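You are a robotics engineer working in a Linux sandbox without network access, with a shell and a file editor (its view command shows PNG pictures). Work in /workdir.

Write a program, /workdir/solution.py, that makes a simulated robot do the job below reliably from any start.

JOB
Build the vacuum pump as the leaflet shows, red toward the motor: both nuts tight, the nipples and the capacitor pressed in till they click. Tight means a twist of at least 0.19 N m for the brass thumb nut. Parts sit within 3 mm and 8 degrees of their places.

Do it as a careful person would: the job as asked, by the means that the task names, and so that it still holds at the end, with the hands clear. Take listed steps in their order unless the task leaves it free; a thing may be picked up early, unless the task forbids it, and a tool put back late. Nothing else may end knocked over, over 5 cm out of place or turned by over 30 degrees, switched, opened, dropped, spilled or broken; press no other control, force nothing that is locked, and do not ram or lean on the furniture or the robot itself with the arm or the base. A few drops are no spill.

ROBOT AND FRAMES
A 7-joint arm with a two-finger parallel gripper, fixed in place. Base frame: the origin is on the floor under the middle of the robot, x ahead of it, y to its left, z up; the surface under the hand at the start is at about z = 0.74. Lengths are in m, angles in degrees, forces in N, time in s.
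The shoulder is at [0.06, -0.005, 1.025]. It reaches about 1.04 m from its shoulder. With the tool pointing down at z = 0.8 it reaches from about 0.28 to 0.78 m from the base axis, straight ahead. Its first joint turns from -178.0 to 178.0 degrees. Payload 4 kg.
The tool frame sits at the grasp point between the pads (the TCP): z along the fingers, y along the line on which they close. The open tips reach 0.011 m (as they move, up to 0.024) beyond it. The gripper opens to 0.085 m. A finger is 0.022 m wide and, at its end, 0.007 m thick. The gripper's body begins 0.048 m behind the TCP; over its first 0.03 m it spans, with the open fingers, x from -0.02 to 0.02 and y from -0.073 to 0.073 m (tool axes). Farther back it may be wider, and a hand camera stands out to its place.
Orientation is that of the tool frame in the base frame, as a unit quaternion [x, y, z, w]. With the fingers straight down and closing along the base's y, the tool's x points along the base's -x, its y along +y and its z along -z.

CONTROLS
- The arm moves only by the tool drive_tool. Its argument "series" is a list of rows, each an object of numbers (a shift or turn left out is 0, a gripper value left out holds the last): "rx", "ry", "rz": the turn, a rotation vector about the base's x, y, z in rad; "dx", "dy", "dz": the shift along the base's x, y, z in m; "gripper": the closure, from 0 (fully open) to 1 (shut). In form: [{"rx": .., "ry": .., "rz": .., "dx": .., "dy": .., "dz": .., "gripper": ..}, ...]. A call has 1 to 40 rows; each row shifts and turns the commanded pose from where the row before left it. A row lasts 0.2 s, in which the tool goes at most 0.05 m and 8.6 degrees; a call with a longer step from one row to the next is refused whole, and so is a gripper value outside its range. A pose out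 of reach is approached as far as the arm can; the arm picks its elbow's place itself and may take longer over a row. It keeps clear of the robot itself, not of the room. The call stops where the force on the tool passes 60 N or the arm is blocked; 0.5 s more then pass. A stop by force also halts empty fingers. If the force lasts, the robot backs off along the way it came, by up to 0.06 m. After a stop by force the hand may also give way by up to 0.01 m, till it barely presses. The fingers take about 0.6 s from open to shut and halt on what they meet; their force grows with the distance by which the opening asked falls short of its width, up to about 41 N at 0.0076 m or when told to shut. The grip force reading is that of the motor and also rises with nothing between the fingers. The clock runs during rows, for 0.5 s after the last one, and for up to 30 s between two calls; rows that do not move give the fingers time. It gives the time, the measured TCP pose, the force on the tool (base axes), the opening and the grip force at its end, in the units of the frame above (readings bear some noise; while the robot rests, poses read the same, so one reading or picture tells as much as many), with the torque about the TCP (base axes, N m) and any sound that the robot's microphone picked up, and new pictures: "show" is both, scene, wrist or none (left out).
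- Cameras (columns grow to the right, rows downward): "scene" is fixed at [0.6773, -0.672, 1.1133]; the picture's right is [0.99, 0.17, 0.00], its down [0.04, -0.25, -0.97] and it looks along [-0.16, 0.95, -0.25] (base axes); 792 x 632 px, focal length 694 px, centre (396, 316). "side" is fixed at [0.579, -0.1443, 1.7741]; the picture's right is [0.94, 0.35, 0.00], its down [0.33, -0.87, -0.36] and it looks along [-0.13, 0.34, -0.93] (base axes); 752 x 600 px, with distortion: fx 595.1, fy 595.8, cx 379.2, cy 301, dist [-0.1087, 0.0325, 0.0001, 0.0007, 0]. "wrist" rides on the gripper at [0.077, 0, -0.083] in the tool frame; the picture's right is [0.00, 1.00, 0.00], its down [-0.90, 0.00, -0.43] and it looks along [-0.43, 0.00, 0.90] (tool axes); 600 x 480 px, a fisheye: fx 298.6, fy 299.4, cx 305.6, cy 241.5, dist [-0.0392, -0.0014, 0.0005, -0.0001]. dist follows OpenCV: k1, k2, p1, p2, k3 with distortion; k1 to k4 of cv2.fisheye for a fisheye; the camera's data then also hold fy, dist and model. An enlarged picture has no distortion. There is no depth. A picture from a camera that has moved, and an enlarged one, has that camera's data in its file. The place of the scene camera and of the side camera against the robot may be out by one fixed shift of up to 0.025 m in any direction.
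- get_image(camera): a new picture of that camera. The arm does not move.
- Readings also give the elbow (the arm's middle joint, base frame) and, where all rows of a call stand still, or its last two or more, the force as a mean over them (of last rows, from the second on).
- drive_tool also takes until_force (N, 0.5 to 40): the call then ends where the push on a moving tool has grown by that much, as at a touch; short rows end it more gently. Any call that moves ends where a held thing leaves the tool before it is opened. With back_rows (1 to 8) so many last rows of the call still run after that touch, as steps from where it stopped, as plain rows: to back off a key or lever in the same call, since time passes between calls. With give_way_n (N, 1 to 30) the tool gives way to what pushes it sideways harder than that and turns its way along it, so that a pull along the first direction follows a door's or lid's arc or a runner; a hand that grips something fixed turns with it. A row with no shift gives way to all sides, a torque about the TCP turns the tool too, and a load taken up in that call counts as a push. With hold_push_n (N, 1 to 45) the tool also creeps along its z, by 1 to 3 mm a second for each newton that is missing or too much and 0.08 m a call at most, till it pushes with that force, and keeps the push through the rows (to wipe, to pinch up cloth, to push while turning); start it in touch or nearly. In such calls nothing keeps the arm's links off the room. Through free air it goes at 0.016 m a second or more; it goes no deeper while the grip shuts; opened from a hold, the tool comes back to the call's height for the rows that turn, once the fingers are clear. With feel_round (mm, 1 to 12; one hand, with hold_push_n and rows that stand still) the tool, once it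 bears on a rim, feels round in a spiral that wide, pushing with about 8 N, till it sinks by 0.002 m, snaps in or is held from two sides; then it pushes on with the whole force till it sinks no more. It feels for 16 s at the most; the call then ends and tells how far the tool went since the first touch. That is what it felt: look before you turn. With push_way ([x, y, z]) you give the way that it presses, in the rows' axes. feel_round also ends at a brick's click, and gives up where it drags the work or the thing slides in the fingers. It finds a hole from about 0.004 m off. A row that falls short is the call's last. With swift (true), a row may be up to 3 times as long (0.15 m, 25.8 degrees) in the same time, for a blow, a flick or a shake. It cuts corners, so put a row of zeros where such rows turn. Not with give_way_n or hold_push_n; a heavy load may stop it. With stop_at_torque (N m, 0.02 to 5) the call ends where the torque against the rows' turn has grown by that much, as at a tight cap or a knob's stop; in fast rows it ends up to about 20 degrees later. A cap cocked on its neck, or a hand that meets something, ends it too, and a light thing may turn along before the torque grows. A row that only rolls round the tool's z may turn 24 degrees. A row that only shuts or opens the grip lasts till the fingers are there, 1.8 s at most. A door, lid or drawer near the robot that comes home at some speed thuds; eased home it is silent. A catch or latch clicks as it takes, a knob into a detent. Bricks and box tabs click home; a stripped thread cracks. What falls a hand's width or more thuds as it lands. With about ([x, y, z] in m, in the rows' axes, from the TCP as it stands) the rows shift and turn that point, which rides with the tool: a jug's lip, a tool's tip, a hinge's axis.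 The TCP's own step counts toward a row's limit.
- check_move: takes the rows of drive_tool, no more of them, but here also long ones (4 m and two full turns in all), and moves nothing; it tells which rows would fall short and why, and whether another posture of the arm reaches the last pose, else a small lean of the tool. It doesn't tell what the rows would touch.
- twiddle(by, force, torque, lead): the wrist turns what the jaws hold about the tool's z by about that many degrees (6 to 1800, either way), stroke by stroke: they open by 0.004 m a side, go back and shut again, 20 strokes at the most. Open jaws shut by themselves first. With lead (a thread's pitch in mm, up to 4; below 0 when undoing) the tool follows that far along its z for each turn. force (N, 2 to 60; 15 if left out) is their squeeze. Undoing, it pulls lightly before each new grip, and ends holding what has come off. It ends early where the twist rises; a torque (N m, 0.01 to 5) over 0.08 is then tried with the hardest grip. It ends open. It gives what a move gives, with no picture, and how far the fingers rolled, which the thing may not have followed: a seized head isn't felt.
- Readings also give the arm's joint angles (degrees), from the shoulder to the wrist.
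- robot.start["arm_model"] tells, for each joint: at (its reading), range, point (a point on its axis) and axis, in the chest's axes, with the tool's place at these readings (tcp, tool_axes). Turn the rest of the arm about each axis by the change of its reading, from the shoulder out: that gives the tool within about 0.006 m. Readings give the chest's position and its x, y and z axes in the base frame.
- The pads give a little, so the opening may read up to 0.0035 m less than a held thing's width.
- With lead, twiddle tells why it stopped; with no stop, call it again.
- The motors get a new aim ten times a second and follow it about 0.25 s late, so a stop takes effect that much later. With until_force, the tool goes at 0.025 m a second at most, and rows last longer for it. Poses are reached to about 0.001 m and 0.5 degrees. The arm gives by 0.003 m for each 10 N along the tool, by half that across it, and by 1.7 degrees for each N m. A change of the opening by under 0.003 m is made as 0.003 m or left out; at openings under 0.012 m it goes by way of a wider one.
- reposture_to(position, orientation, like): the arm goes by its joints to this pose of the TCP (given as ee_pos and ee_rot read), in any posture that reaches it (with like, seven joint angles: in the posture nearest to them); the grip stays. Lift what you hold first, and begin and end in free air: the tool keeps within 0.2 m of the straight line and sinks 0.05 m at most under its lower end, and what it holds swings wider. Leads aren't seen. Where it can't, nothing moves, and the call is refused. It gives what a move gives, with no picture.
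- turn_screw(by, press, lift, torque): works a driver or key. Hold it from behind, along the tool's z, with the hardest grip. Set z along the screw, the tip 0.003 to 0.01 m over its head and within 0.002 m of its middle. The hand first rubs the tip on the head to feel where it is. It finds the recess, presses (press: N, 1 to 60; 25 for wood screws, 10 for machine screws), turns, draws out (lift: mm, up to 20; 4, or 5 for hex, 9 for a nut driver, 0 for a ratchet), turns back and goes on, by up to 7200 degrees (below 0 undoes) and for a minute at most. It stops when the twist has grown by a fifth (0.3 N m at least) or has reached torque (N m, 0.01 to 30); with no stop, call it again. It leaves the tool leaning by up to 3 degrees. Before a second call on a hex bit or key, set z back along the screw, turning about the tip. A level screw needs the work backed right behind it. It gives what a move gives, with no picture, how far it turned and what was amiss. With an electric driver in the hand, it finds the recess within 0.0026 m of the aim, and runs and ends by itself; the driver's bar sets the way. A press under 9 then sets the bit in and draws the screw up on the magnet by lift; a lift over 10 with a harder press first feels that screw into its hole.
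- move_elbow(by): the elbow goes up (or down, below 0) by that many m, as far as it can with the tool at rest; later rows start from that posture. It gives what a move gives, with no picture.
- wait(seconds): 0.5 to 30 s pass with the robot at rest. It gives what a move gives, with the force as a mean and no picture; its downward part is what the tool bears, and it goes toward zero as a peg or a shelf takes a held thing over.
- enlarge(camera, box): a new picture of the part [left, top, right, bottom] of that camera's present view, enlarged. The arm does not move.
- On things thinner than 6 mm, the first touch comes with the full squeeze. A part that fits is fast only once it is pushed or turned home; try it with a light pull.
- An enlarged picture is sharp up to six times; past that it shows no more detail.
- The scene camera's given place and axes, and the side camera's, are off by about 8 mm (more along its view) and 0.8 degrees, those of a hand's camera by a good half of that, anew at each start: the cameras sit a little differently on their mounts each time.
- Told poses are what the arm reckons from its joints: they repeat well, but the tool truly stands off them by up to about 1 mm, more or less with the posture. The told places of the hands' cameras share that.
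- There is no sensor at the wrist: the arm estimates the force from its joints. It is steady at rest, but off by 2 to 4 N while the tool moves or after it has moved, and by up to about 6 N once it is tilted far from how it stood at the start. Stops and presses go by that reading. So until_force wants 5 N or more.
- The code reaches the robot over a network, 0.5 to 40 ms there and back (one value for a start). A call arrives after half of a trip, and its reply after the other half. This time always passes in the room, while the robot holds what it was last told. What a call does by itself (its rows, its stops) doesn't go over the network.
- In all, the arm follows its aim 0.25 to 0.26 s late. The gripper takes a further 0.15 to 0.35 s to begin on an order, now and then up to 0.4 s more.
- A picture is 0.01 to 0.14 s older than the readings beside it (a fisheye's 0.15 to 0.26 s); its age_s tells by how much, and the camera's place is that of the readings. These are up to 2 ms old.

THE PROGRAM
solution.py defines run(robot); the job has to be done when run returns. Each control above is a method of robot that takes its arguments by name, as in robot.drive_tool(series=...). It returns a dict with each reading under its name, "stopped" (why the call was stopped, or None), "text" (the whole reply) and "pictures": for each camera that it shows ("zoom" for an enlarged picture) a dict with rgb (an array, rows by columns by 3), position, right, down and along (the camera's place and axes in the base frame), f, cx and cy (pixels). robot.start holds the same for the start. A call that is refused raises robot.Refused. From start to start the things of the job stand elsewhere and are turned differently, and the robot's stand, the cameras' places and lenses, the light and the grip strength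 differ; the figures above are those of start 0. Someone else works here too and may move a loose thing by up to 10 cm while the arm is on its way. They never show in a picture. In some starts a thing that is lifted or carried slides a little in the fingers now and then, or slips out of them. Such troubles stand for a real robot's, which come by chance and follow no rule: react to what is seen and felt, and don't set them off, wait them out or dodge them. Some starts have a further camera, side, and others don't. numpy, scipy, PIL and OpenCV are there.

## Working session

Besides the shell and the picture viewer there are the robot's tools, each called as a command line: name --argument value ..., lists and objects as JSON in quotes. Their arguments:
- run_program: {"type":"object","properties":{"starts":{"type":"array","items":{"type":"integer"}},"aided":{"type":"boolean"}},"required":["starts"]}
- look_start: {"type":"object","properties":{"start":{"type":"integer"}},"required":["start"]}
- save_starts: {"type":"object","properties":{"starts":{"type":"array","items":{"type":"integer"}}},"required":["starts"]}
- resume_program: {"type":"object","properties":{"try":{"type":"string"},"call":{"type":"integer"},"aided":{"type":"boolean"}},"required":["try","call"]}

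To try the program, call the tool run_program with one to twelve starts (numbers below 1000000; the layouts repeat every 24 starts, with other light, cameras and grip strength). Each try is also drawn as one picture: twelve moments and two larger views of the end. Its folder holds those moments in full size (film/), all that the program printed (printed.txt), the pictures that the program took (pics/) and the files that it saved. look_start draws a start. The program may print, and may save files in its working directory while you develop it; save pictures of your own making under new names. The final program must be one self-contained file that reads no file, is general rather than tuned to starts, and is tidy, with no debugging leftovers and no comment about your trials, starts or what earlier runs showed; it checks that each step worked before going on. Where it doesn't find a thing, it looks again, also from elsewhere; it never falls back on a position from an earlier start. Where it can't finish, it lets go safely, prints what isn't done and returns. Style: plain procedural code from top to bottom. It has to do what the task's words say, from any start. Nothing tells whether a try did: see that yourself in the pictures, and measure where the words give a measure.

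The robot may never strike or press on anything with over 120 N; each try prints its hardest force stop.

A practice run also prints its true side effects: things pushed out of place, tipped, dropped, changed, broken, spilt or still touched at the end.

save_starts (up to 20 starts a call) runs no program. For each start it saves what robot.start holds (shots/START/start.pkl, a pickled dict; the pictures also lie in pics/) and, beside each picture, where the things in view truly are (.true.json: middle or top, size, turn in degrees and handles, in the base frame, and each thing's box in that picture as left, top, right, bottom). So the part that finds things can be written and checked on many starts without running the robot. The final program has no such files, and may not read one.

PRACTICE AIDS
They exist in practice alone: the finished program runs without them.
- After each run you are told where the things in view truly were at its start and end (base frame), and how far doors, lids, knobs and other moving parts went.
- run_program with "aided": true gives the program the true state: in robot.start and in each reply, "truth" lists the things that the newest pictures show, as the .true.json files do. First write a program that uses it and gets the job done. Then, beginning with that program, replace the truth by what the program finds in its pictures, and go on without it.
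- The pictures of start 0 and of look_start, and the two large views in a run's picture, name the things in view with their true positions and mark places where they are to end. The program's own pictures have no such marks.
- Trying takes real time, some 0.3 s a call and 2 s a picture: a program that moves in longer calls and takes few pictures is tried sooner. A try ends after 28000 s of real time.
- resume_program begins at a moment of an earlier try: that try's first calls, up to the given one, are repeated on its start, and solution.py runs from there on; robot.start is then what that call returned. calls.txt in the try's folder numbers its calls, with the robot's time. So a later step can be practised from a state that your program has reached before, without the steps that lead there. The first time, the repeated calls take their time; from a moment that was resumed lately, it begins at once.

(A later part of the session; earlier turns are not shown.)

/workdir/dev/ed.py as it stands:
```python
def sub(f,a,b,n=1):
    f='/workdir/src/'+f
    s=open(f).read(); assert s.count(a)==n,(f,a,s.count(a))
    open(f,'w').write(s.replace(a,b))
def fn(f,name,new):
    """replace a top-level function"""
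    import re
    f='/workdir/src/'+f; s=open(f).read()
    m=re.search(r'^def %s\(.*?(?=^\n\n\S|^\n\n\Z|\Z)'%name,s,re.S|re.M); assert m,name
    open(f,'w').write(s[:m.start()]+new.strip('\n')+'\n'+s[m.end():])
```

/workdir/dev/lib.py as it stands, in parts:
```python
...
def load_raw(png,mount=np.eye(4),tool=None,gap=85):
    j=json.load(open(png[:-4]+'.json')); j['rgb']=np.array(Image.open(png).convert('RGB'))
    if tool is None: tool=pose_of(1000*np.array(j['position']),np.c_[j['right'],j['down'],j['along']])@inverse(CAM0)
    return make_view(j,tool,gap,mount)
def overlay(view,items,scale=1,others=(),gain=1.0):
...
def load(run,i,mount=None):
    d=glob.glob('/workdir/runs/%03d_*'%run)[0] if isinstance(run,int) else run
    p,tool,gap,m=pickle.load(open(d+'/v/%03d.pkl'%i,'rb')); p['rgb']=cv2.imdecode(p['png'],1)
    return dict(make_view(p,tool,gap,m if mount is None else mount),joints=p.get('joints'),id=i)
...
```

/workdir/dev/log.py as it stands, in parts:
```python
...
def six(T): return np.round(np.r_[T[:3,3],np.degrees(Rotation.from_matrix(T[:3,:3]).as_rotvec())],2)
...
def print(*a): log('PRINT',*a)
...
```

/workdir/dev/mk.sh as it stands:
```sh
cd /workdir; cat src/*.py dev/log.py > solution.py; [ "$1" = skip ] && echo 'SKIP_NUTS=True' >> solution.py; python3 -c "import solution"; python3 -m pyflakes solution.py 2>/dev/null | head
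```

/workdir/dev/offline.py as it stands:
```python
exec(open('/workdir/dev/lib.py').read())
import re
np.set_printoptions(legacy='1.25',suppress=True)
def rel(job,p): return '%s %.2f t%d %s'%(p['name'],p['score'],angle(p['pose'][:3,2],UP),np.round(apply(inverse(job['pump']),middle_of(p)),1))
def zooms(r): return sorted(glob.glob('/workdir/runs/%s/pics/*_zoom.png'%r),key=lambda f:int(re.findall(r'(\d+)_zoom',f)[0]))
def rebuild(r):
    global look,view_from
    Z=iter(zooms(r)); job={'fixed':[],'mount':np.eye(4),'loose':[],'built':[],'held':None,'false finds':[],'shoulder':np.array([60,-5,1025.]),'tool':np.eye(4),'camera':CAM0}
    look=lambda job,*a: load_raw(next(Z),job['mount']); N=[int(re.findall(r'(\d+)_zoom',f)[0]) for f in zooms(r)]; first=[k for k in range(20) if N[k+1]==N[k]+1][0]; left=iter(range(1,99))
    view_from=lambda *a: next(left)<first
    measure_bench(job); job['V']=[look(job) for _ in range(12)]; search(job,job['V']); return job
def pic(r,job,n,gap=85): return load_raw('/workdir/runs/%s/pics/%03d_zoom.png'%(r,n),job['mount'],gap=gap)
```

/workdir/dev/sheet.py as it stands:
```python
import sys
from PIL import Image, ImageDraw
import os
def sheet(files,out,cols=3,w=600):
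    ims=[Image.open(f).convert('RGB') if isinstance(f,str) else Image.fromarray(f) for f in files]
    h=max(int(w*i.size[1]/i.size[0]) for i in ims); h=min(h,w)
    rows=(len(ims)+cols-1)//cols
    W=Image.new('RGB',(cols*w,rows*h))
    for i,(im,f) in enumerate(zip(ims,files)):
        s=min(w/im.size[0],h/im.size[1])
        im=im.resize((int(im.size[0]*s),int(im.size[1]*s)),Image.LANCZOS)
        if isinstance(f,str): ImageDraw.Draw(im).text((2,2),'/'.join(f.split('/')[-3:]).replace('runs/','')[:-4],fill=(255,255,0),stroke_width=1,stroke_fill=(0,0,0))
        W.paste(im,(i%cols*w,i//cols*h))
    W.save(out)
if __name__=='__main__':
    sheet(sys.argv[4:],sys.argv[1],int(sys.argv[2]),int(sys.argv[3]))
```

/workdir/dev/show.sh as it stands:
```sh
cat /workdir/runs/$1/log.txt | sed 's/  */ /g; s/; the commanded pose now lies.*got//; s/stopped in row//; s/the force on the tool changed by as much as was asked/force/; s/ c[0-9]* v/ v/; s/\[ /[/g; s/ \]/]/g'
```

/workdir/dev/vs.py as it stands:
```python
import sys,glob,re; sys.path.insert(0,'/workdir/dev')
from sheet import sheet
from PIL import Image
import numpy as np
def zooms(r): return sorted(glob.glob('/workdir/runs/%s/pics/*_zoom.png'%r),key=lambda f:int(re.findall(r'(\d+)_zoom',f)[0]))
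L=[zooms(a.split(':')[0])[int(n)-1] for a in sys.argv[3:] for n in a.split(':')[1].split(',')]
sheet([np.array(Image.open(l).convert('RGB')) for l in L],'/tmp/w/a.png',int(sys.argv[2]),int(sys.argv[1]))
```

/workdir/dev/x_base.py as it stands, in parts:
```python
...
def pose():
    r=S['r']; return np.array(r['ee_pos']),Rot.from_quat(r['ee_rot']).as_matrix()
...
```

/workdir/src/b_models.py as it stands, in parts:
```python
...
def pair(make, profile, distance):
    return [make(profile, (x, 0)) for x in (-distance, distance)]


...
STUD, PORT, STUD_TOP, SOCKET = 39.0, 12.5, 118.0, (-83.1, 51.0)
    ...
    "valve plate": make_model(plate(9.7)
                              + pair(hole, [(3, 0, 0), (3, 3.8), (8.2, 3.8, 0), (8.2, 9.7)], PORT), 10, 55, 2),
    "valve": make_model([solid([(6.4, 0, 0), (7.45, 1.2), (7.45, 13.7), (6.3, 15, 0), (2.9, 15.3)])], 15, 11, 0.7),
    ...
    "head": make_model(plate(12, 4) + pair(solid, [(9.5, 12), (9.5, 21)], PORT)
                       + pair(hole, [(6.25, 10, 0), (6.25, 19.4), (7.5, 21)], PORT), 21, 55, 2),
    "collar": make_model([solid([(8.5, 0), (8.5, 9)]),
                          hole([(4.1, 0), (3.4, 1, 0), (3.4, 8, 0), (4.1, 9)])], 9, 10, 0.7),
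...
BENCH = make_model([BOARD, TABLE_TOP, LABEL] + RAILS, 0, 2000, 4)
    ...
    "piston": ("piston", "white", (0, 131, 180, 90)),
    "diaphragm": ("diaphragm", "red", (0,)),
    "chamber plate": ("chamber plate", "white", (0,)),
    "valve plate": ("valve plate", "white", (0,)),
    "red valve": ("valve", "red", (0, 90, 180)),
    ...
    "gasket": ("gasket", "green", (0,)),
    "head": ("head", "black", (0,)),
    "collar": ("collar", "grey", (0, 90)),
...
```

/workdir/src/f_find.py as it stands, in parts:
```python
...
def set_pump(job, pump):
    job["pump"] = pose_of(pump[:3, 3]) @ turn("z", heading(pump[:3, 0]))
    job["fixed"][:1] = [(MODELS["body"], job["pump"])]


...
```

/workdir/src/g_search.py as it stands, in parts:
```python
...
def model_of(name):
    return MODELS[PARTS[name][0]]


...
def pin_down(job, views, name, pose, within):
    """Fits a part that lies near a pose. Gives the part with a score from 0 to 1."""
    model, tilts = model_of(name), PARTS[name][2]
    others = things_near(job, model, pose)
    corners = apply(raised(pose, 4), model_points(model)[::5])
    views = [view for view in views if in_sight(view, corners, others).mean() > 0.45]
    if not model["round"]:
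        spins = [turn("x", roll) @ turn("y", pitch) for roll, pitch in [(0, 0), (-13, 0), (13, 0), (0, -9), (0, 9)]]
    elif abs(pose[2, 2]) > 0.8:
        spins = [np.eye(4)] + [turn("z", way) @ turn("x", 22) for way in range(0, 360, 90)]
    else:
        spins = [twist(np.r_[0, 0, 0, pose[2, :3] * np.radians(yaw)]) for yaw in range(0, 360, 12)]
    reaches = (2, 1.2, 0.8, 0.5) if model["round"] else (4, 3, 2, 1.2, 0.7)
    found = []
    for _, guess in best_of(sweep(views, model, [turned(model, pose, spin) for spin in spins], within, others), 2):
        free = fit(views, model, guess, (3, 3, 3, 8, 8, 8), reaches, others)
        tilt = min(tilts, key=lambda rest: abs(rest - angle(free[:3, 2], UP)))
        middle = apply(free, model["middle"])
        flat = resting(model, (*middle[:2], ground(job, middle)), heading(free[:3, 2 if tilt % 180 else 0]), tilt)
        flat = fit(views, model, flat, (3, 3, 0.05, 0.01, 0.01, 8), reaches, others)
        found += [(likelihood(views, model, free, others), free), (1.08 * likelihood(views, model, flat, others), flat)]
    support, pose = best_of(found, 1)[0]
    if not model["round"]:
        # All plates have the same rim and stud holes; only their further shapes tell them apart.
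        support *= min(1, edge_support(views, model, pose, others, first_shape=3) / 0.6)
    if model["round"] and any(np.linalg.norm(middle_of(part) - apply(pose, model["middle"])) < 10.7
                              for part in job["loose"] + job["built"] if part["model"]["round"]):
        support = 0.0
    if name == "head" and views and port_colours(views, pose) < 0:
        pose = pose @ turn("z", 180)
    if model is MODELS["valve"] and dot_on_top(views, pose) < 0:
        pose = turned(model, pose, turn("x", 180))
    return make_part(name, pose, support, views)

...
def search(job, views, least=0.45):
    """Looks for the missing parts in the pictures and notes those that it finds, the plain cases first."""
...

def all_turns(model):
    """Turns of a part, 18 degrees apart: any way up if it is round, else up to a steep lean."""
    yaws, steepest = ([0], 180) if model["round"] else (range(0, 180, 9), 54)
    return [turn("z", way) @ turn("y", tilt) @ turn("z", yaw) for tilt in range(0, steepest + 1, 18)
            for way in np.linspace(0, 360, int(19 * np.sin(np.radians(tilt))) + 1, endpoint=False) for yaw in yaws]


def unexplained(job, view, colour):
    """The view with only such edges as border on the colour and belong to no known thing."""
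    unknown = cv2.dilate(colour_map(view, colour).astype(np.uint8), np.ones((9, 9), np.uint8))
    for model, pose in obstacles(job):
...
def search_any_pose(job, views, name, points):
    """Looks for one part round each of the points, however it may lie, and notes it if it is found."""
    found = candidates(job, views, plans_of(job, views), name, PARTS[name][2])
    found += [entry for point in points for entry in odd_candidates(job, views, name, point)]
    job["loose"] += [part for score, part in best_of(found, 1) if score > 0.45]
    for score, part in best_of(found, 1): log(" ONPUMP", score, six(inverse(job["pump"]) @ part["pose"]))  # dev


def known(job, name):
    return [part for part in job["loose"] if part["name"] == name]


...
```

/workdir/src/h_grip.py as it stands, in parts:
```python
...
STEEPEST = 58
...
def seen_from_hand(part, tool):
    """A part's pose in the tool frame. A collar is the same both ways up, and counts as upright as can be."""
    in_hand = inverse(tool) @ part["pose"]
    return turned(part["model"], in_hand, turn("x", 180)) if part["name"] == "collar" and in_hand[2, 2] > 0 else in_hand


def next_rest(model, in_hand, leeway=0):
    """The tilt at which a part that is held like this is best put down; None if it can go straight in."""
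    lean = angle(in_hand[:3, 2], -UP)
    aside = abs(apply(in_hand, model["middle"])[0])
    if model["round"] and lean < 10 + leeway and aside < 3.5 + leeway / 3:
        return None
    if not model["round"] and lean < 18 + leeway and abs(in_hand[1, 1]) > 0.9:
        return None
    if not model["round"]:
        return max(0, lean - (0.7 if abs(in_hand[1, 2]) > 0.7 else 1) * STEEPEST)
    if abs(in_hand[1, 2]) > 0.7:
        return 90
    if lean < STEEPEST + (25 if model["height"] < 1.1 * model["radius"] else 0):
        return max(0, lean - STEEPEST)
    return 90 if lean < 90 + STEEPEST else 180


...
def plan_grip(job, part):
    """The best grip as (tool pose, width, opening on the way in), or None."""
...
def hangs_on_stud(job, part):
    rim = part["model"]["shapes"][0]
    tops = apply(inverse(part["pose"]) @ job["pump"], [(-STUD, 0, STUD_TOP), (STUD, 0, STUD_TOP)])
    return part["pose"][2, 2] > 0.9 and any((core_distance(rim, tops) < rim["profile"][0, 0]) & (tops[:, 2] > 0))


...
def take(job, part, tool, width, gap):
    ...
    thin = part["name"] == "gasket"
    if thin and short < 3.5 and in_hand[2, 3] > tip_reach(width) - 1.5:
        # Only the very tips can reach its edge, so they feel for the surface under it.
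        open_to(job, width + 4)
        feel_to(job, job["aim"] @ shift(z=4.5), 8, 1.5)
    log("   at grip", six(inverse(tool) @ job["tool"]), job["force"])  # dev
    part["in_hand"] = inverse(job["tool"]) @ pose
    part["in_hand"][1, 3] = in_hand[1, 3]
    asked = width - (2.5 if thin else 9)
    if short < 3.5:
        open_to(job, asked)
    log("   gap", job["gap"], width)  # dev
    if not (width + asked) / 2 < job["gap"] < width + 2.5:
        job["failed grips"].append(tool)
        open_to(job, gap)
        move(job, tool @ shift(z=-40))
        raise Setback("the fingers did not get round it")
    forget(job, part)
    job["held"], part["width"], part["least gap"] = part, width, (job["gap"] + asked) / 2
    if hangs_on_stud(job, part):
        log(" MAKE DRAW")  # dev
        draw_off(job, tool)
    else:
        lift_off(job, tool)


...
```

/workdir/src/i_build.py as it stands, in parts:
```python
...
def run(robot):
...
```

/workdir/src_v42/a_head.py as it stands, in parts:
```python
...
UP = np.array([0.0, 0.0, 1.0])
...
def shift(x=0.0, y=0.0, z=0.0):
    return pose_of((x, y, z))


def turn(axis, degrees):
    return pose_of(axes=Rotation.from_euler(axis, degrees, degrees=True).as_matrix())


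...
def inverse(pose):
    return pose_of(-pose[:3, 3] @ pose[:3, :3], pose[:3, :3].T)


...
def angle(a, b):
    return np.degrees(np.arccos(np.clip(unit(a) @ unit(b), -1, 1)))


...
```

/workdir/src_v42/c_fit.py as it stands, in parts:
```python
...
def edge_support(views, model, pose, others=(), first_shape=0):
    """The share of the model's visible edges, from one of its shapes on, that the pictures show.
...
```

run_program --starts '[299,305,307]' --aided true

```text
start 299: the program ran to its end; ended at 278 s after 170 calls; force stops 0; side effects: none; picture: runs/043_start299/film.png
truly, at the start (base frame, m): piston middle [0.327, 0.38, 0.759], turned 36.0 degrees; diaphragm middle [0.172, 0.305, 0.757], turned -53.0 degrees; chamber plate middle [0.088, 0.457, 0.756], turned -164.0 degrees; valve plate middle [0.324, 0.612, 0.755], turned 35.0 degrees; red valve middle [0.371, 0.241, 0.757], turned -127.0 degrees; blue valve middle [0.264, 0.307, 0.757], turned 52.0 degrees; pump gasket middle [0.349, 0.479, 0.759], turned -45.0 degrees; pump head middle [0.746, 0.1, 0.76], turned 29.0 degrees; steel collar middle [0.385, 0.131, 0.754], turned 95.0 degrees; steel collar middle [0.673, 0.025, 0.754], turned 126.0 degrees; brass thumb nut middle [0.337, 0.198, 0.757], turned 162.0 degrees; brass thumb nut middle [0.596, 0.146, 0.757], turned 44.0 degrees; red hose nipple middle [0.523, 0.013, 0.758], turned 132.0 degrees; blue hose nipple middle [0.494, 0.031, 0.758], turned 19.0 degrees; motor capacitor middle [0.568, 0.004, 0.762], turned 31.0 degrees; pump body middle [0.445, 0.313, 0.809], turned -45.0 degrees
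truly, at the end (base frame, m): piston middle [0.459, 0.278, 0.797], turned -71.0 degrees; diaphragm middle [0.312, 0.389, 0.757], turned 127.0 degrees; chamber plate middle [0.088, 0.457, 0.756], turned -164.0 degrees; valve plate middle [0.324, 0.612, 0.755], turned 35.0 degrees; red valve middle [0.371, 0.241, 0.757], turned -127.0 degrees; blue valve middle [0.264, 0.307, 0.757], turned 52.0 degrees; pump gasket middle [0.349, 0.479, 0.759], turned -45.0 degrees; pump head middle [0.746, 0.1, 0.76], turned 29.0 degrees; steel collar middle [0.385, 0.131, 0.754], turned 95.0 degrees; steel collar middle [0.673, 0.025, 0.754], turned 126.0 degrees; brass thumb nut middle [0.337, 0.198, 0.757], turned 163.0 degrees; brass thumb nut middle [0.596, 0.146, 0.757], turned 44.0 degrees; red hose nipple middle [0.524, 0.014, 0.758], turned 46.0 degrees; blue hose nipple middle [0.494, 0.032, 0.758], turned 106.0 degrees; motor capacitor middle [0.568, 0.005, 0.763], turned 67.0 degrees; pump body middle [0.445, 0.313, 0.809], turned -45.0 degrees

start 305: the program ran to its end; ended at 228 s after 142 calls; force stops 0; side effects: none; picture: runs/043_start305/film.png
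truly, at the start (base frame, m): piston middle [0.397, 0.227, 0.759], turned 82.0 degrees; diaphragm middle [0.315, 0.356, 0.757], turned 163.0 degrees; chamber plate middle [0.378, 0.579, 0.754], turned -61.0 degrees; valve plate middle [0.208, 0.475, 0.755], turned -122.0 degrees; red valve middle [0.432, 0.172, 0.757], turned -13.0 degrees; blue valve middle [0.279, 0.261, 0.757], turned 141.0 degrees; pump gasket middle [0.385, 0.444, 0.759], turned -45.0 degrees; pump head middle [0.664, 0.172, 0.76], turned -45.0 degrees; steel collar middle [0.554, 0.33, 0.754], turned 156.0 degrees; steel collar middle [0.689, -0.024, 0.754], turned -105.0 degrees; brass thumb nut middle [0.523, 0.148, 0.757], turned -83.0 degrees; brass thumb nut middle [0.7, 0.038, 0.757], turned 61.0 degrees; red hose nipple middle [0.647, 0.051, 0.758], turned 8.0 degrees; blue hose nipple middle [0.542, -0.008, 0.758], turned 102.0 degrees; motor capacitor middle [0.617, 0.076, 0.762], turned 52.0 degrees
truly, at the end (base frame, m): piston middle [0.495, 0.243, 0.797], turned 22.0 degrees; diaphragm middle [0.331, 0.343, 0.757], turned 164.0 degrees; chamber plate middle [0.379, 0.579, 0.754], turned -61.0 degrees; valve plate middle [0.208, 0.475, 0.755], turned -122.0 degrees; red valve middle [0.432, 0.172, 0.757], turned -13.0 degrees; blue valve middle [0.279, 0.261, 0.757], turned 141.0 degrees; pump gasket middle [0.385, 0.444, 0.759], turned -45.0 degrees; pump head middle [0.664, 0.172, 0.76], turned -45.0 degrees; steel collar middle [0.554, 0.33, 0.754], turned 156.0 degrees; steel collar middle [0.689, -0.024, 0.754], turned -105.0 degrees; brass thumb nut middle [0.523, 0.148, 0.757], turned -83.0 degrees; brass thumb nut middle [0.7, 0.038, 0.757], turned 61.0 degrees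; red hose nipple middle [0.648, 0.051, 0.758], turned 22.0 degrees; blue hose nipple middle [0.542, -0.007, 0.758], turned 92.0 degrees; motor capacitor middle [0.618, 0.077, 0.763], turned 51.0 degrees; pump body middle [0.48, 0.278, 0.809], turned -45.0 degrees

start 307: the program ran to its end; ended at 227 s after 147 calls; force stops 0; side effects: none; picture: runs/043_start307/film.png
truly, at the start (base frame, m): piston middle [0.367, 0.306, 0.759], turned -45.0 degrees; diaphragm middle [0.344, 0.588, 0.757], turned -144.0 degrees; chamber plate middle [0.233, 0.301, 0.756], turned 67.0 degrees; valve plate middle [0.467, 0.098, 0.755], turned -10.0 degrees; red valve middle [0.36, 0.245, 0.757], turned 165.0 degrees; blue valve middle [0.402, 0.238, 0.757], turned 154.0 degrees; pump gasket middle [0.42, 0.409, 0.759], turned -45.0 degrees; pump head middle [0.607, 0.018, 0.76], turned 45.0 degrees; steel collar middle [0.356, 0.124, 0.754], turned -29.0 degrees; steel collar middle [0.568, -0.066, 0.754], turned -78.0 degrees; brass thumb nut middle [0.673, 0.25, 0.757], turned -113.0 degrees; brass thumb nut middle [0.687, -0.049, 0.757], turned -177.0 degrees; red hose nipple middle [0.602, -0.108, 0.758], turned 98.0 degrees; blue hose nipple middle [0.748, 0.092, 0.758], turned 57.0 degrees; motor capacitor middle [0.674, 0.097, 0.762], turned -152.0 degrees; pump body middle [0.515, 0.243, 0.809], turned -45.0 degrees
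truly, at the end (base frame, m): piston middle [0.53, 0.207, 0.797], turned -135.0 degrees; diaphragm middle [0.368, 0.314, 0.757], turned 134.0 degrees; chamber plate middle [0.233, 0.301, 0.756], turned 67.0 degrees; valve plate middle [0.467, 0.098, 0.755], turned -10.0 degrees; red valve middle [0.36, 0.245, 0.757], turned 165.0 degrees; blue valve middle [0.402, 0.238, 0.757], turned 154.0 degrees; pump gasket middle [0.42, 0.409, 0.759], turned -45.0 degrees; pump head middle [0.607, 0.018, 0.76], turned 45.0 degrees; steel collar middle [0.356, 0.124, 0.754], turned -29.0 degrees; steel collar middle [0.568, -0.066, 0.754], turned -78.0 degrees; brass thumb nut middle [0.673, 0.25, 0.757], turned -113.0 degrees; brass thumb nut middle [0.687, -0.049, 0.757], turned -176.0 degrees; red hose nipple middle [0.601, -0.108, 0.758], turned -172.0 degrees; blue hose nipple middle [0.747, 0.093, 0.758], turned 146.0 degrees; motor capacitor middle [0.674, 0.096, 0.763], turned -77.0 degrees; pump body middle [0.516, 0.243, 0.809], turned -45.0 degrees
```

```bash
cd /workdir; for s in 299 305 307; do sh dev/show.sh 043_start$s | awk '/STEP 1/{p=1} p' | grep -v -E "pump \[|settle|held |Not done|END" | cut -c1-110 | tail -9; echo; done; python3 - <<'EOF'
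import pickle,subprocess
a=[]
for s in (299,305,307):
    N=pickle.load(open('/workdir/runs/043_start%d/notes.pkl'%s,'rb')); u=[n for n in N if n[0]=='under']
    if u: a.append('043_start%d:%d'%(s,u[0][2][0]))
subprocess.run(['python3','/workdir/dev/vs.py','260','5']+a+['042_start308:96,98'])
EOF
```

```text
[227 v43] hover 0.53 [1.17 -0.43 -0.05]
[230 v43] at grip [0.04 -0.14 0.73 -0.1 -0.02 0.25] [2.8 1.2 2.7]
[231 v43] gap 13.9 14
[249 v43] STOP FLIPPED diaphragm [-153.39 -31.23 47.7 -149.29 11.14 91.35]
[260 v45] STOP UNDER 0.89 [-182.85 -25.71 14.03 -179.09 13.7 -0.3]
[267 v46] hover 0.9 [0.12 0.14 0.01]
[270 v46] at grip [0.19 -0.59 0.76 -0.16 -0.24 -0.09] [0.5 -1.3 1.4]
[271 v46] gap 46.1 54
[273 v46] PRINT Stopped: the fingers did not get round it.

[181 v36] hover 0.93 [0.73 -0. 0.02]
[184 v36] at grip [1. -0.74 0.36 -0.15 0.06 -0.04] [-3.1 1.4 1.8]
[185 v36] gap 14.0 14
[200 v36] STOP FLIPPED diaphragm [-154.22 -26.28 54.28 28.43 -114.47 16.89]
[208 v38] STOP UNDER 0.87 [-186.87 -44.81 14.04 -173.66 -45.19 -0.37]
[216 v39] hover 0.88 [0.73 0.16 0.01]
[219 v39] at grip [-0.65 -0.24 0.15 -0.08 0.11 -0.39] [-4.1 -0.7 0.9]
[221 v39] gap 45.7 54
[223 v39] PRINT Stopped: the fingers did not get round it.

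[180 v36] hover 0.94 [0.39 0.25 0.01]
[183 v36] at grip [0.57 0.54 0.04 -0.3 0.04 0.3] [-3.5 0.7 0.]
[184 v36] gap 14.1 14
[198 v36] STOP FLIPPED diaphragm [-153.79 -29.67 53.23 144.12 -11.89 -87.63]
[207 v38] STOP UNDER 0.93 [-189.71 -38.04 14.07 177.63 -2.29 -0.3]
[216 v39] hover 0.79 [0.38 -0.58 0.04]
[218 v39] at grip [-0.66 0.24 -0.22 -0.32 -0.19 0.04] [-3.2 1.3 2.1]
[220 v39] gap 45.6 54
[222 v39] PRINT Stopped: the fingers did not get round it.
```

View /tmp/w/a.png

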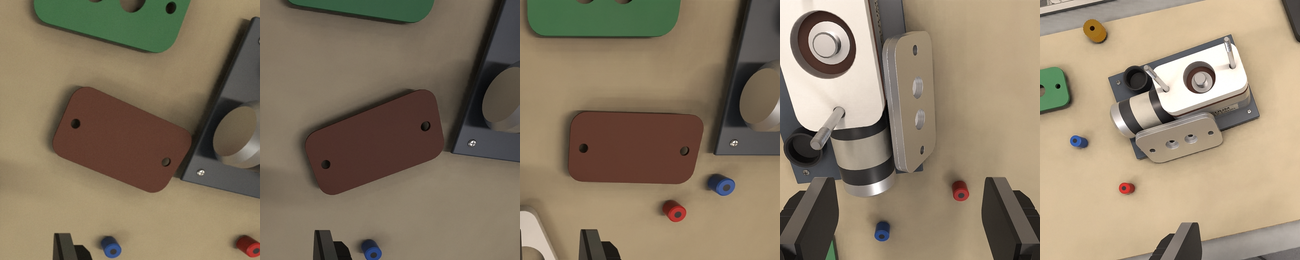

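```bash
cd /workdir && cat > /tmp/w/e6.py <<'EOF'
exec(open('/workdir/dev/ed.py').read())
sub('h_grip.py','''    asked = width - (2.5 if thin else 9)
''','''    asked = max(0, width - (2.5 if thin else 9))
    least = (width + asked) / 2
    if part["name"] == "diaphragm" and width > 50:
        # Taken by its edges, the rubber gives way.
        asked, least = width - 12, width - 11.6
''')
sub('h_grip.py','''    if not (width + asked) / 2 < job["gap"] < width + 2.5:''','''    if not least < job["gap"] < width + 2.5:''')
EOF
python3 /tmp/w/e6.py; sh dev/mk.sh skip; echo "FLIP={'diaphragm':'back','valve plate':'back','head':'back'}; UPTO=8; LIMIT=1300" >> solution.py
```

```text
(no output)
```

run_program --starts '[299,307]' --aided true

```text
start 299: the program ran to its end; ended at 231 s after 145 calls; force stops 0; side effects: none; picture: runs/044_start299/film.png
truly, at the start (base frame, m): piston middle [0.327, 0.38, 0.759], turned 36.0 degrees; diaphragm middle [0.172, 0.305, 0.757], turned -53.0 degrees; chamber plate middle [0.088, 0.457, 0.756], turned -164.0 degrees; valve plate middle [0.324, 0.612, 0.755], turned 35.0 degrees; red valve middle [0.371, 0.241, 0.757], turned -127.0 degrees; blue valve middle [0.264, 0.307, 0.757], turned 52.0 degrees; pump gasket middle [0.349, 0.479, 0.759], turned -45.0 degrees; pump head middle [0.746, 0.1, 0.76], turned 29.0 degrees; steel collar middle [0.385, 0.131, 0.754], turned 95.0 degrees; steel collar middle [0.673, 0.025, 0.754], turned 126.0 degrees; brass thumb nut middle [0.337, 0.198, 0.757], turned 162.0 degrees; brass thumb nut middle [0.596, 0.146, 0.757], turned 44.0 degrees; red hose nipple middle [0.523, 0.013, 0.758], turned 132.0 degrees; blue hose nipple middle [0.494, 0.031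, 0.758], turned 19.0 degrees; motor capacitor middle [0.568, 0.004, 0.762], turned 31.0 degrees; pump body middle [0.445, 0.313, 0.809], turned -45.0 degrees
truly, at the end (base frame, m): piston middle [0.459, 0.278, 0.797], turned -69.0 degrees; diaphragm middle [0.309, 0.39, 0.757], turned 126.0 degrees; chamber plate middle [0.088, 0.457, 0.756], turned -164.0 degrees; valve plate middle [0.324, 0.612, 0.755], turned 35.0 degrees; red valve middle [0.371, 0.241, 0.757], turned -127.0 degrees; blue valve middle [0.264, 0.307, 0.757], turned 52.0 degrees; pump gasket middle [0.349, 0.479, 0.759], turned -45.0 degrees; pump head middle [0.746, 0.1, 0.76], turned 29.0 degrees; steel collar middle [0.385, 0.131, 0.754], turned 95.0 degrees; steel collar middle [0.673, 0.025, 0.754], turned 126.0 degrees; brass thumb nut middle [0.337, 0.198, 0.757], turned 163.0 degrees; brass thumb nut middle [0.596, 0.146, 0.757], turned 44.0 degrees; red hose nipple middle [0.524, 0.014, 0.758], turned 46.0 degrees; blue hose nipple middle [0.494, 0.032, 0.758], turned 106.0 degrees; motor capacitor middle [0.568, 0.005, 0.763], turned 67.0 degrees; pump body middle [0.445, 0.313, 0.809], turned -45.0 degrees

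start 307: the program ran to its end; ended at 537 s after 358 calls; force stops 0; side effects: none; picture: runs/044_start307/film.png
truly, at the start (base frame, m): piston middle [0.367, 0.306, 0.759], turned -45.0 degrees; diaphragm middle [0.344, 0.588, 0.757], turned -144.0 degrees; chamber plate middle [0.233, 0.301, 0.756], turned 67.0 degrees; valve plate middle [0.467, 0.098, 0.755], turned -10.0 degrees; red valve middle [0.36, 0.245, 0.757], turned 165.0 degrees; blue valve middle [0.402, 0.238, 0.757], turned 154.0 degrees; pump gasket middle [0.42, 0.409, 0.759], turned -45.0 degrees; pump head middle [0.607, 0.018, 0.76], turned 45.0 degrees; steel collar middle [0.356, 0.124, 0.754], turned -29.0 degrees; steel collar middle [0.568, -0.066, 0.754], turned -78.0 degrees; brass thumb nut middle [0.673, 0.25, 0.757], turned -113.0 degrees; brass thumb nut middle [0.687, -0.049, 0.757], turned -177.0 degrees; red hose nipple middle [0.602, -0.108, 0.758], turned 98.0 degrees; blue hose nipple middle [0.748, 0.092, 0.758], turned 57.0 degrees; motor capacitor middle [0.674, 0.097, 0.762], turned -152.0 degrees; pump body middle [0.515, 0.243, 0.809], turned -45.0 degrees
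truly, at the end (base frame, m): piston middle [0.53, 0.207, 0.797], turned -127.0 degrees; diaphragm middle [0.529, 0.207, 0.813], turned -45.0 degrees; chamber plate middle [0.53, 0.207, 0.815], turned -45.0 degrees; valve plate middle [0.529, 0.207, 0.826], turned -45.0 degrees; red valve middle [0.521, 0.216, 0.832], turned 76.0 degrees; blue valve middle [0.538, 0.198, 0.832], turned 79.0 degrees; pump gasket middle [0.53, 0.208, 0.832], turned 135.0 degrees; pump head middle [0.563, 0.125, 0.767], turned -13.0 degrees; steel collar middle [0.356, 0.124, 0.754], turned -29.0 degrees; steel collar middle [0.568, -0.066, 0.754], turned -78.0 degrees; brass thumb nut middle [0.673, 0.25, 0.757], turned -113.0 degrees; brass thumb nut middle [0.687, -0.049, 0.757], turned -176.0 degrees; red hose nipple middle [0.601, -0.108, 0.758], turned -172.0 degrees; blue hose nipple middle [0.747, 0.093, 0.758], turned 146.0 degrees; motor capacitor middle [0.674, 0.098, 0.763], turned 103.0 degrees; pump body middle [0.516, 0.243, 0.809], turned -45.0 degrees
```

```bash
cd /workdir; for s in 299 307; do sh dev/show.sh 044_start$s | awk '/STEP 1/{p=1} p' | grep -E "FLIPPED|UNDER|rest|put down|SETBACK|Stopped|no |close (dia|valve p|head)|gap [45]|CRASH|Error" | cut -c1-100 | tail -24; echo; done; python3 - <<'EOF'
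import pickle,subprocess
N=pickle.load(open('/workdir/runs/044_start307/notes.pkl','rb')); u=[n for n in N if n[0]=='under'][1:]
ids=[i for n in u for i in n[2]]; print(ids)
subprocess.run(['python3','/workdir/dev/vs.py','340','4','044_start307:'+','.join(map(str,ids))])
EOF
```

```text
[172 v35] close diaphragm 0.95 0
[203 v36] STOP FLIPPED diaphragm [-154. -31.01 46.56 -149.44 11.13 91.91]
[213 v38] STOP UNDER 0.89 [-185.37 -25.46 14.13 178.4 -13.54 -0.04]
[224 v39] gap 40.9 54
[226 v39] PRINT Stopped: the fingers did not get round it.

[181 v35] close diaphragm 0.99 0
[208 v36] STOP FLIPPED diaphragm [-154.05 -29.33 53.58 144.23 -11.29 -87.54]
[216 v38] STOP UNDER 0.9 [-190.05 -41.43 13.76 -178.99 -5.37 0.11]
[228 v39] gap 43.2 54
[230 v39] STOP rest 67.26
[240 v40] put down [-166.24 -28.2 46.77 8.45 66.58 -13.] [-3.2 1.2 3.2]
[250 v42] close diaphragm 1.01 0
[304 v50] gap 54.0 54
[334 v56] close valve plate 1.0 0
[334 v56] STOP no flip valve plate
[340 v58] close valve plate 1.0 0
[348 v59] gap 53.7 54
[448 v80] gap 53.7 54
[476 v86] close head 0.96 0
[493 v87] gap 44.1 44
[513 v87] STOP FLIPPED head [95.84 -61.75 57.99 114.04 30.69 18.59]
[521 v89] STOP UNDER 0.08 [120.87 -59.8 21.84 -93.37 -150.35 2.62]
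[532 v90] PRINT Stopped: it is no longer where it was.

[88, 89]
```

View /tmp/w/a.png

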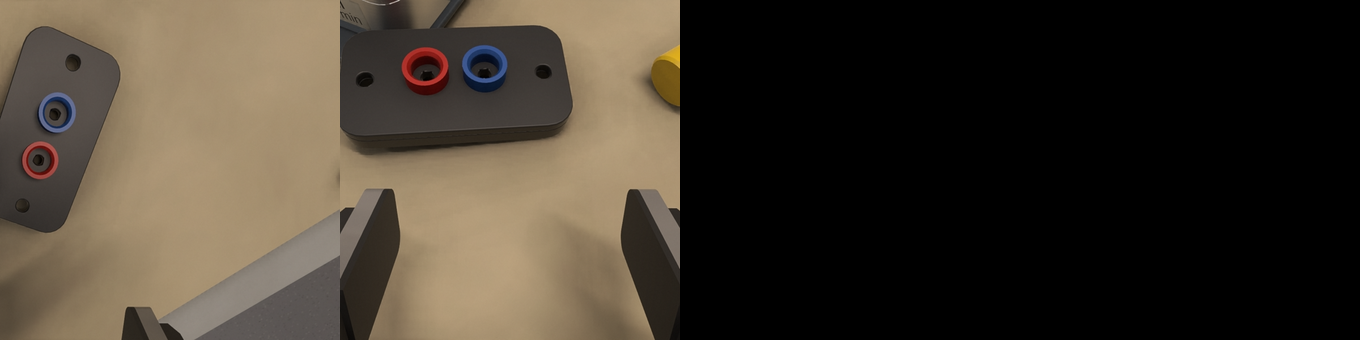

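```bash
cd /workdir && cat > /tmp/w/e7.py <<'EOF'
exec(open('/workdir/dev/ed.py').read())
sub('h_grip.py','''        # Taken by its edges, the rubber gives way.
        asked, least = width - 12, width - 11.6
''','''        # Taken by its edges, the rubber gives way so far that the opening tells nothing.
        asked, least = width - 12, 0
''')
sub('h_grip.py','''part, width, (job["gap"] + asked) / 2''','''part, width, min(least, (job["gap"] + asked) / 2)''')
sub('h_grip.py','''    if not model["round"]:
        return max(0, lean - (0.7 if abs(in_hand[1, 2]) > 0.7 else 1) * STEEPEST)
    if abs(in_hand[1, 2]) > 0.7:
        return 90
''','''    if abs(in_hand[1, 2]) > 0.7:
        return 90 if model["round"] else 50
    if not model["round"]:
        return max(0, lean - STEEPEST) if lean < 78 + STEEPEST else 180
''')
sub('b_models.py','''"diaphragm": ("diaphragm", "red", (0,)),''','''"diaphragm": ("diaphragm", "red", (0, 180)),''')
sub('b_models.py','''"valve plate": ("valve plate", "white", (0,)),''','''"valve plate": ("valve plate", "white", (0, 180)),''')
sub('b_models.py','''"head": ("head", "black", (0,)),''','''"head": ("head", "black", (0, 180)),''')
sub('b_models.py','''[(3, 0, 0), (3, 3.8)''','''[(3, 0), (3, 3.8)''')
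sub('b_models.py','''                       + pair(hole, [(6.25, 10, 0), (6.25, 19.4), (7.5, 21)], PORT), 21, 55, 2),''','''                       + pair(hole, [(6.25, 10, 0), (6.25, 19.4), (7.5, 21)], PORT)
                       + pair(hole, [(8.75, 0), (8.75, 7, 0)], PORT), 21, 55, 2),''')
sub('g_search.py','''        # All plates have the same rim and stud holes; only their further shapes tell them apart.
        support *= min(1, edge_support(views, model, pose, others, first_shape=3) / 0.6)
''','''        # All plates have the same rim and stud holes. Their further shapes tell them apart, where these show.
        plain = abs(pose[2, 2]) < 0.3 or (name == "diaphragm" and pose[2, 2] < 0)
        support *= np.clip(edge_support(views, model, pose, others, first_shape=3) / 0.6, 0.78 * plain, 1)
''')
fn('g_search.py','all_turns','''def all_turns(model):
    """Turns of a part, 18 degrees apart; a plate is also spun in steps of 9."""
    yaws = [0] if model["round"] else range(0, 180, 9)
    turns = [turn("z", way) @ turn("y", tilt) @ turn("z", yaw) for tilt in range(0, 181, 18)
             for way in np.linspace(0, 360, int(19 * np.sin(np.radians(tilt))) + 1, endpoint=False) for yaw in yaws]
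    if model["round"]:
        return turns
    on_edge = [turn("z", way) @ turn("x", roll) for way, roll in product(range(0, 360, 6), (72, 90, 108, 126))]
    return [spin for spin in turns if not -0.9 < spin[2, 2] < 0.5] + on_edge
''')
EOF
python3 /tmp/w/e7.py; cat > /tmp/w/t13.py <<'EOF'
exec(open('/workdir/dev/offline.py').read())
log=lambda *a:0; note=lambda *a:0
def J(r,n):
    job=pickle.load(open('/workdir/runs/%s/%s.pkl'%(r,n),'rb')); job.setdefault('bench',job['pump']); job['fixed'][1]=(BENCH,job['bench'])
    for p in job['loose']+job['built']: p['model']=model_of(p['name'])
    return job
out=[]
for r,n,name,ids,pt in [('042_start59','setback7_0','head',range(126,130),None),('042_start308','setback3_0','valve plate',range(98,102),None),
    ('043_start299','job1','diaphragm',(44,45),(312,389)),('043_start305','job1','diaphragm',(37,38),(331,343)),('042_start308','setback3_0','valve plate',range(61,65),None)]:
    job=J(r,n); Z=zooms(r); V=[load_raw(Z[i-1],job['mount'],gap=60) for i in ids]; job['loose']=[p for p in job['loose'] if p['name']!=name]
    if ids[0]==98:
        b=job['pump']; set_pump(job,shift(545.5,266.2,750.3)@turn('z',-38.1))
        for p in job['built']: p['pose']=job['pump']@inverse(b)@p['pose']
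    point=job['pump'][:3,3] if pt is None else np.r_[pt,750.]
    t=time.time(); search(job,V,.62); a=len(known(job,name))
    if not a: search_any_pose(job,V,name,point+np.outer((12,42,72,102)[:len(V)],UP))
    print(r,a,[rel(job,p) for p in known(job,name)],round(time.time()-t))
    for p in known(job,name):
        out.append(overlay(V[0],[(p['model'],p['pose'])])); t=time.time(); g=plan_grip(job,p)
        print('  grip',g and (round(angle(g[0][:3,2],-UP)),g[1:],next_rest(p['model'],seen_from_hand(p,g[0]))),round(time.time()-t),hangs_on_stud(job,p))
sheet(out,'/tmp/w/a.png',5,280)
EOF
python3 /tmp/w/t13.py
```

```text
042_start59 0 ['head 0.67 t89 [ -1.5  20.3 110.4]'] 140
  grip (35, (12.0001, 24.0001), 50) 0 False
042_start308 0 ['valve plate 0.84 t62 [-53.5 -43.5  26.6]'] 165
  grip None 0 False
043_start299 1 ['diaphragm 0.78 t179 [-182.8  -25.6    7. ]'] 2
  grip (55, (54, 66), 66.99972336826575) 0 False
043_start305 1 ['diaphragm 0.62 t178 [-186.8  -44.3    7.9]'] 3
  grip (55, (54, 66), 66.1626261439425) 0 False
042_start308 0 ['valve plate 0.92 t8 [  0.7   1.  117.5]'] 155
  grip (9, (54, 66), None) 0 True
```

```bash
cd /workdir && python3 - <<'EOF'
exec(open('/workdir/dev/offline.py').read())
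N=pickle.load(open('/workdir/runs/042_start296/notes.pkl','rb')); job=pickle.load(open('/workdir/runs/042_start296/job6.pkl','rb'))
for nm in ('gasket','valve plate'):
    L=[n for n in N if n[0]=='found' and n[1]==nm]
    for n in L[1:3]+L[-3:]: print(nm,n[2],six(inverse(job['pump'])@n[3])[:3],round(angle(n[3][:3,2],UP)))
EOF
python3 dev/vs.py 330 4 042_start296:154,160,161,207
```

```text
gasket [160, 161] [  4.53 -68.25   5.19] 10
gasket [162, 163] [  4.43 -68.43   5.55] 11
gasket [210, 211] [  9.54 -86.81   0.13] 0
gasket [212, 213] [ 10.12 -88.24   0.05] 0
gasket [216, 217] [121.22 -49.7    0.14] 0
valve plate [69, 70] [-11.7  108.63  -0.06] 0
valve plate [75, 76] [-11.96 108.65  -0.06] 0
valve plate [107, 108] [-10.75 110.71  -0.08] 0
valve plate [109, 110] [-10.48 110.98   0.05] 0
valve plate [113, 114] [119.41 -30.47  -0.18] 1
```

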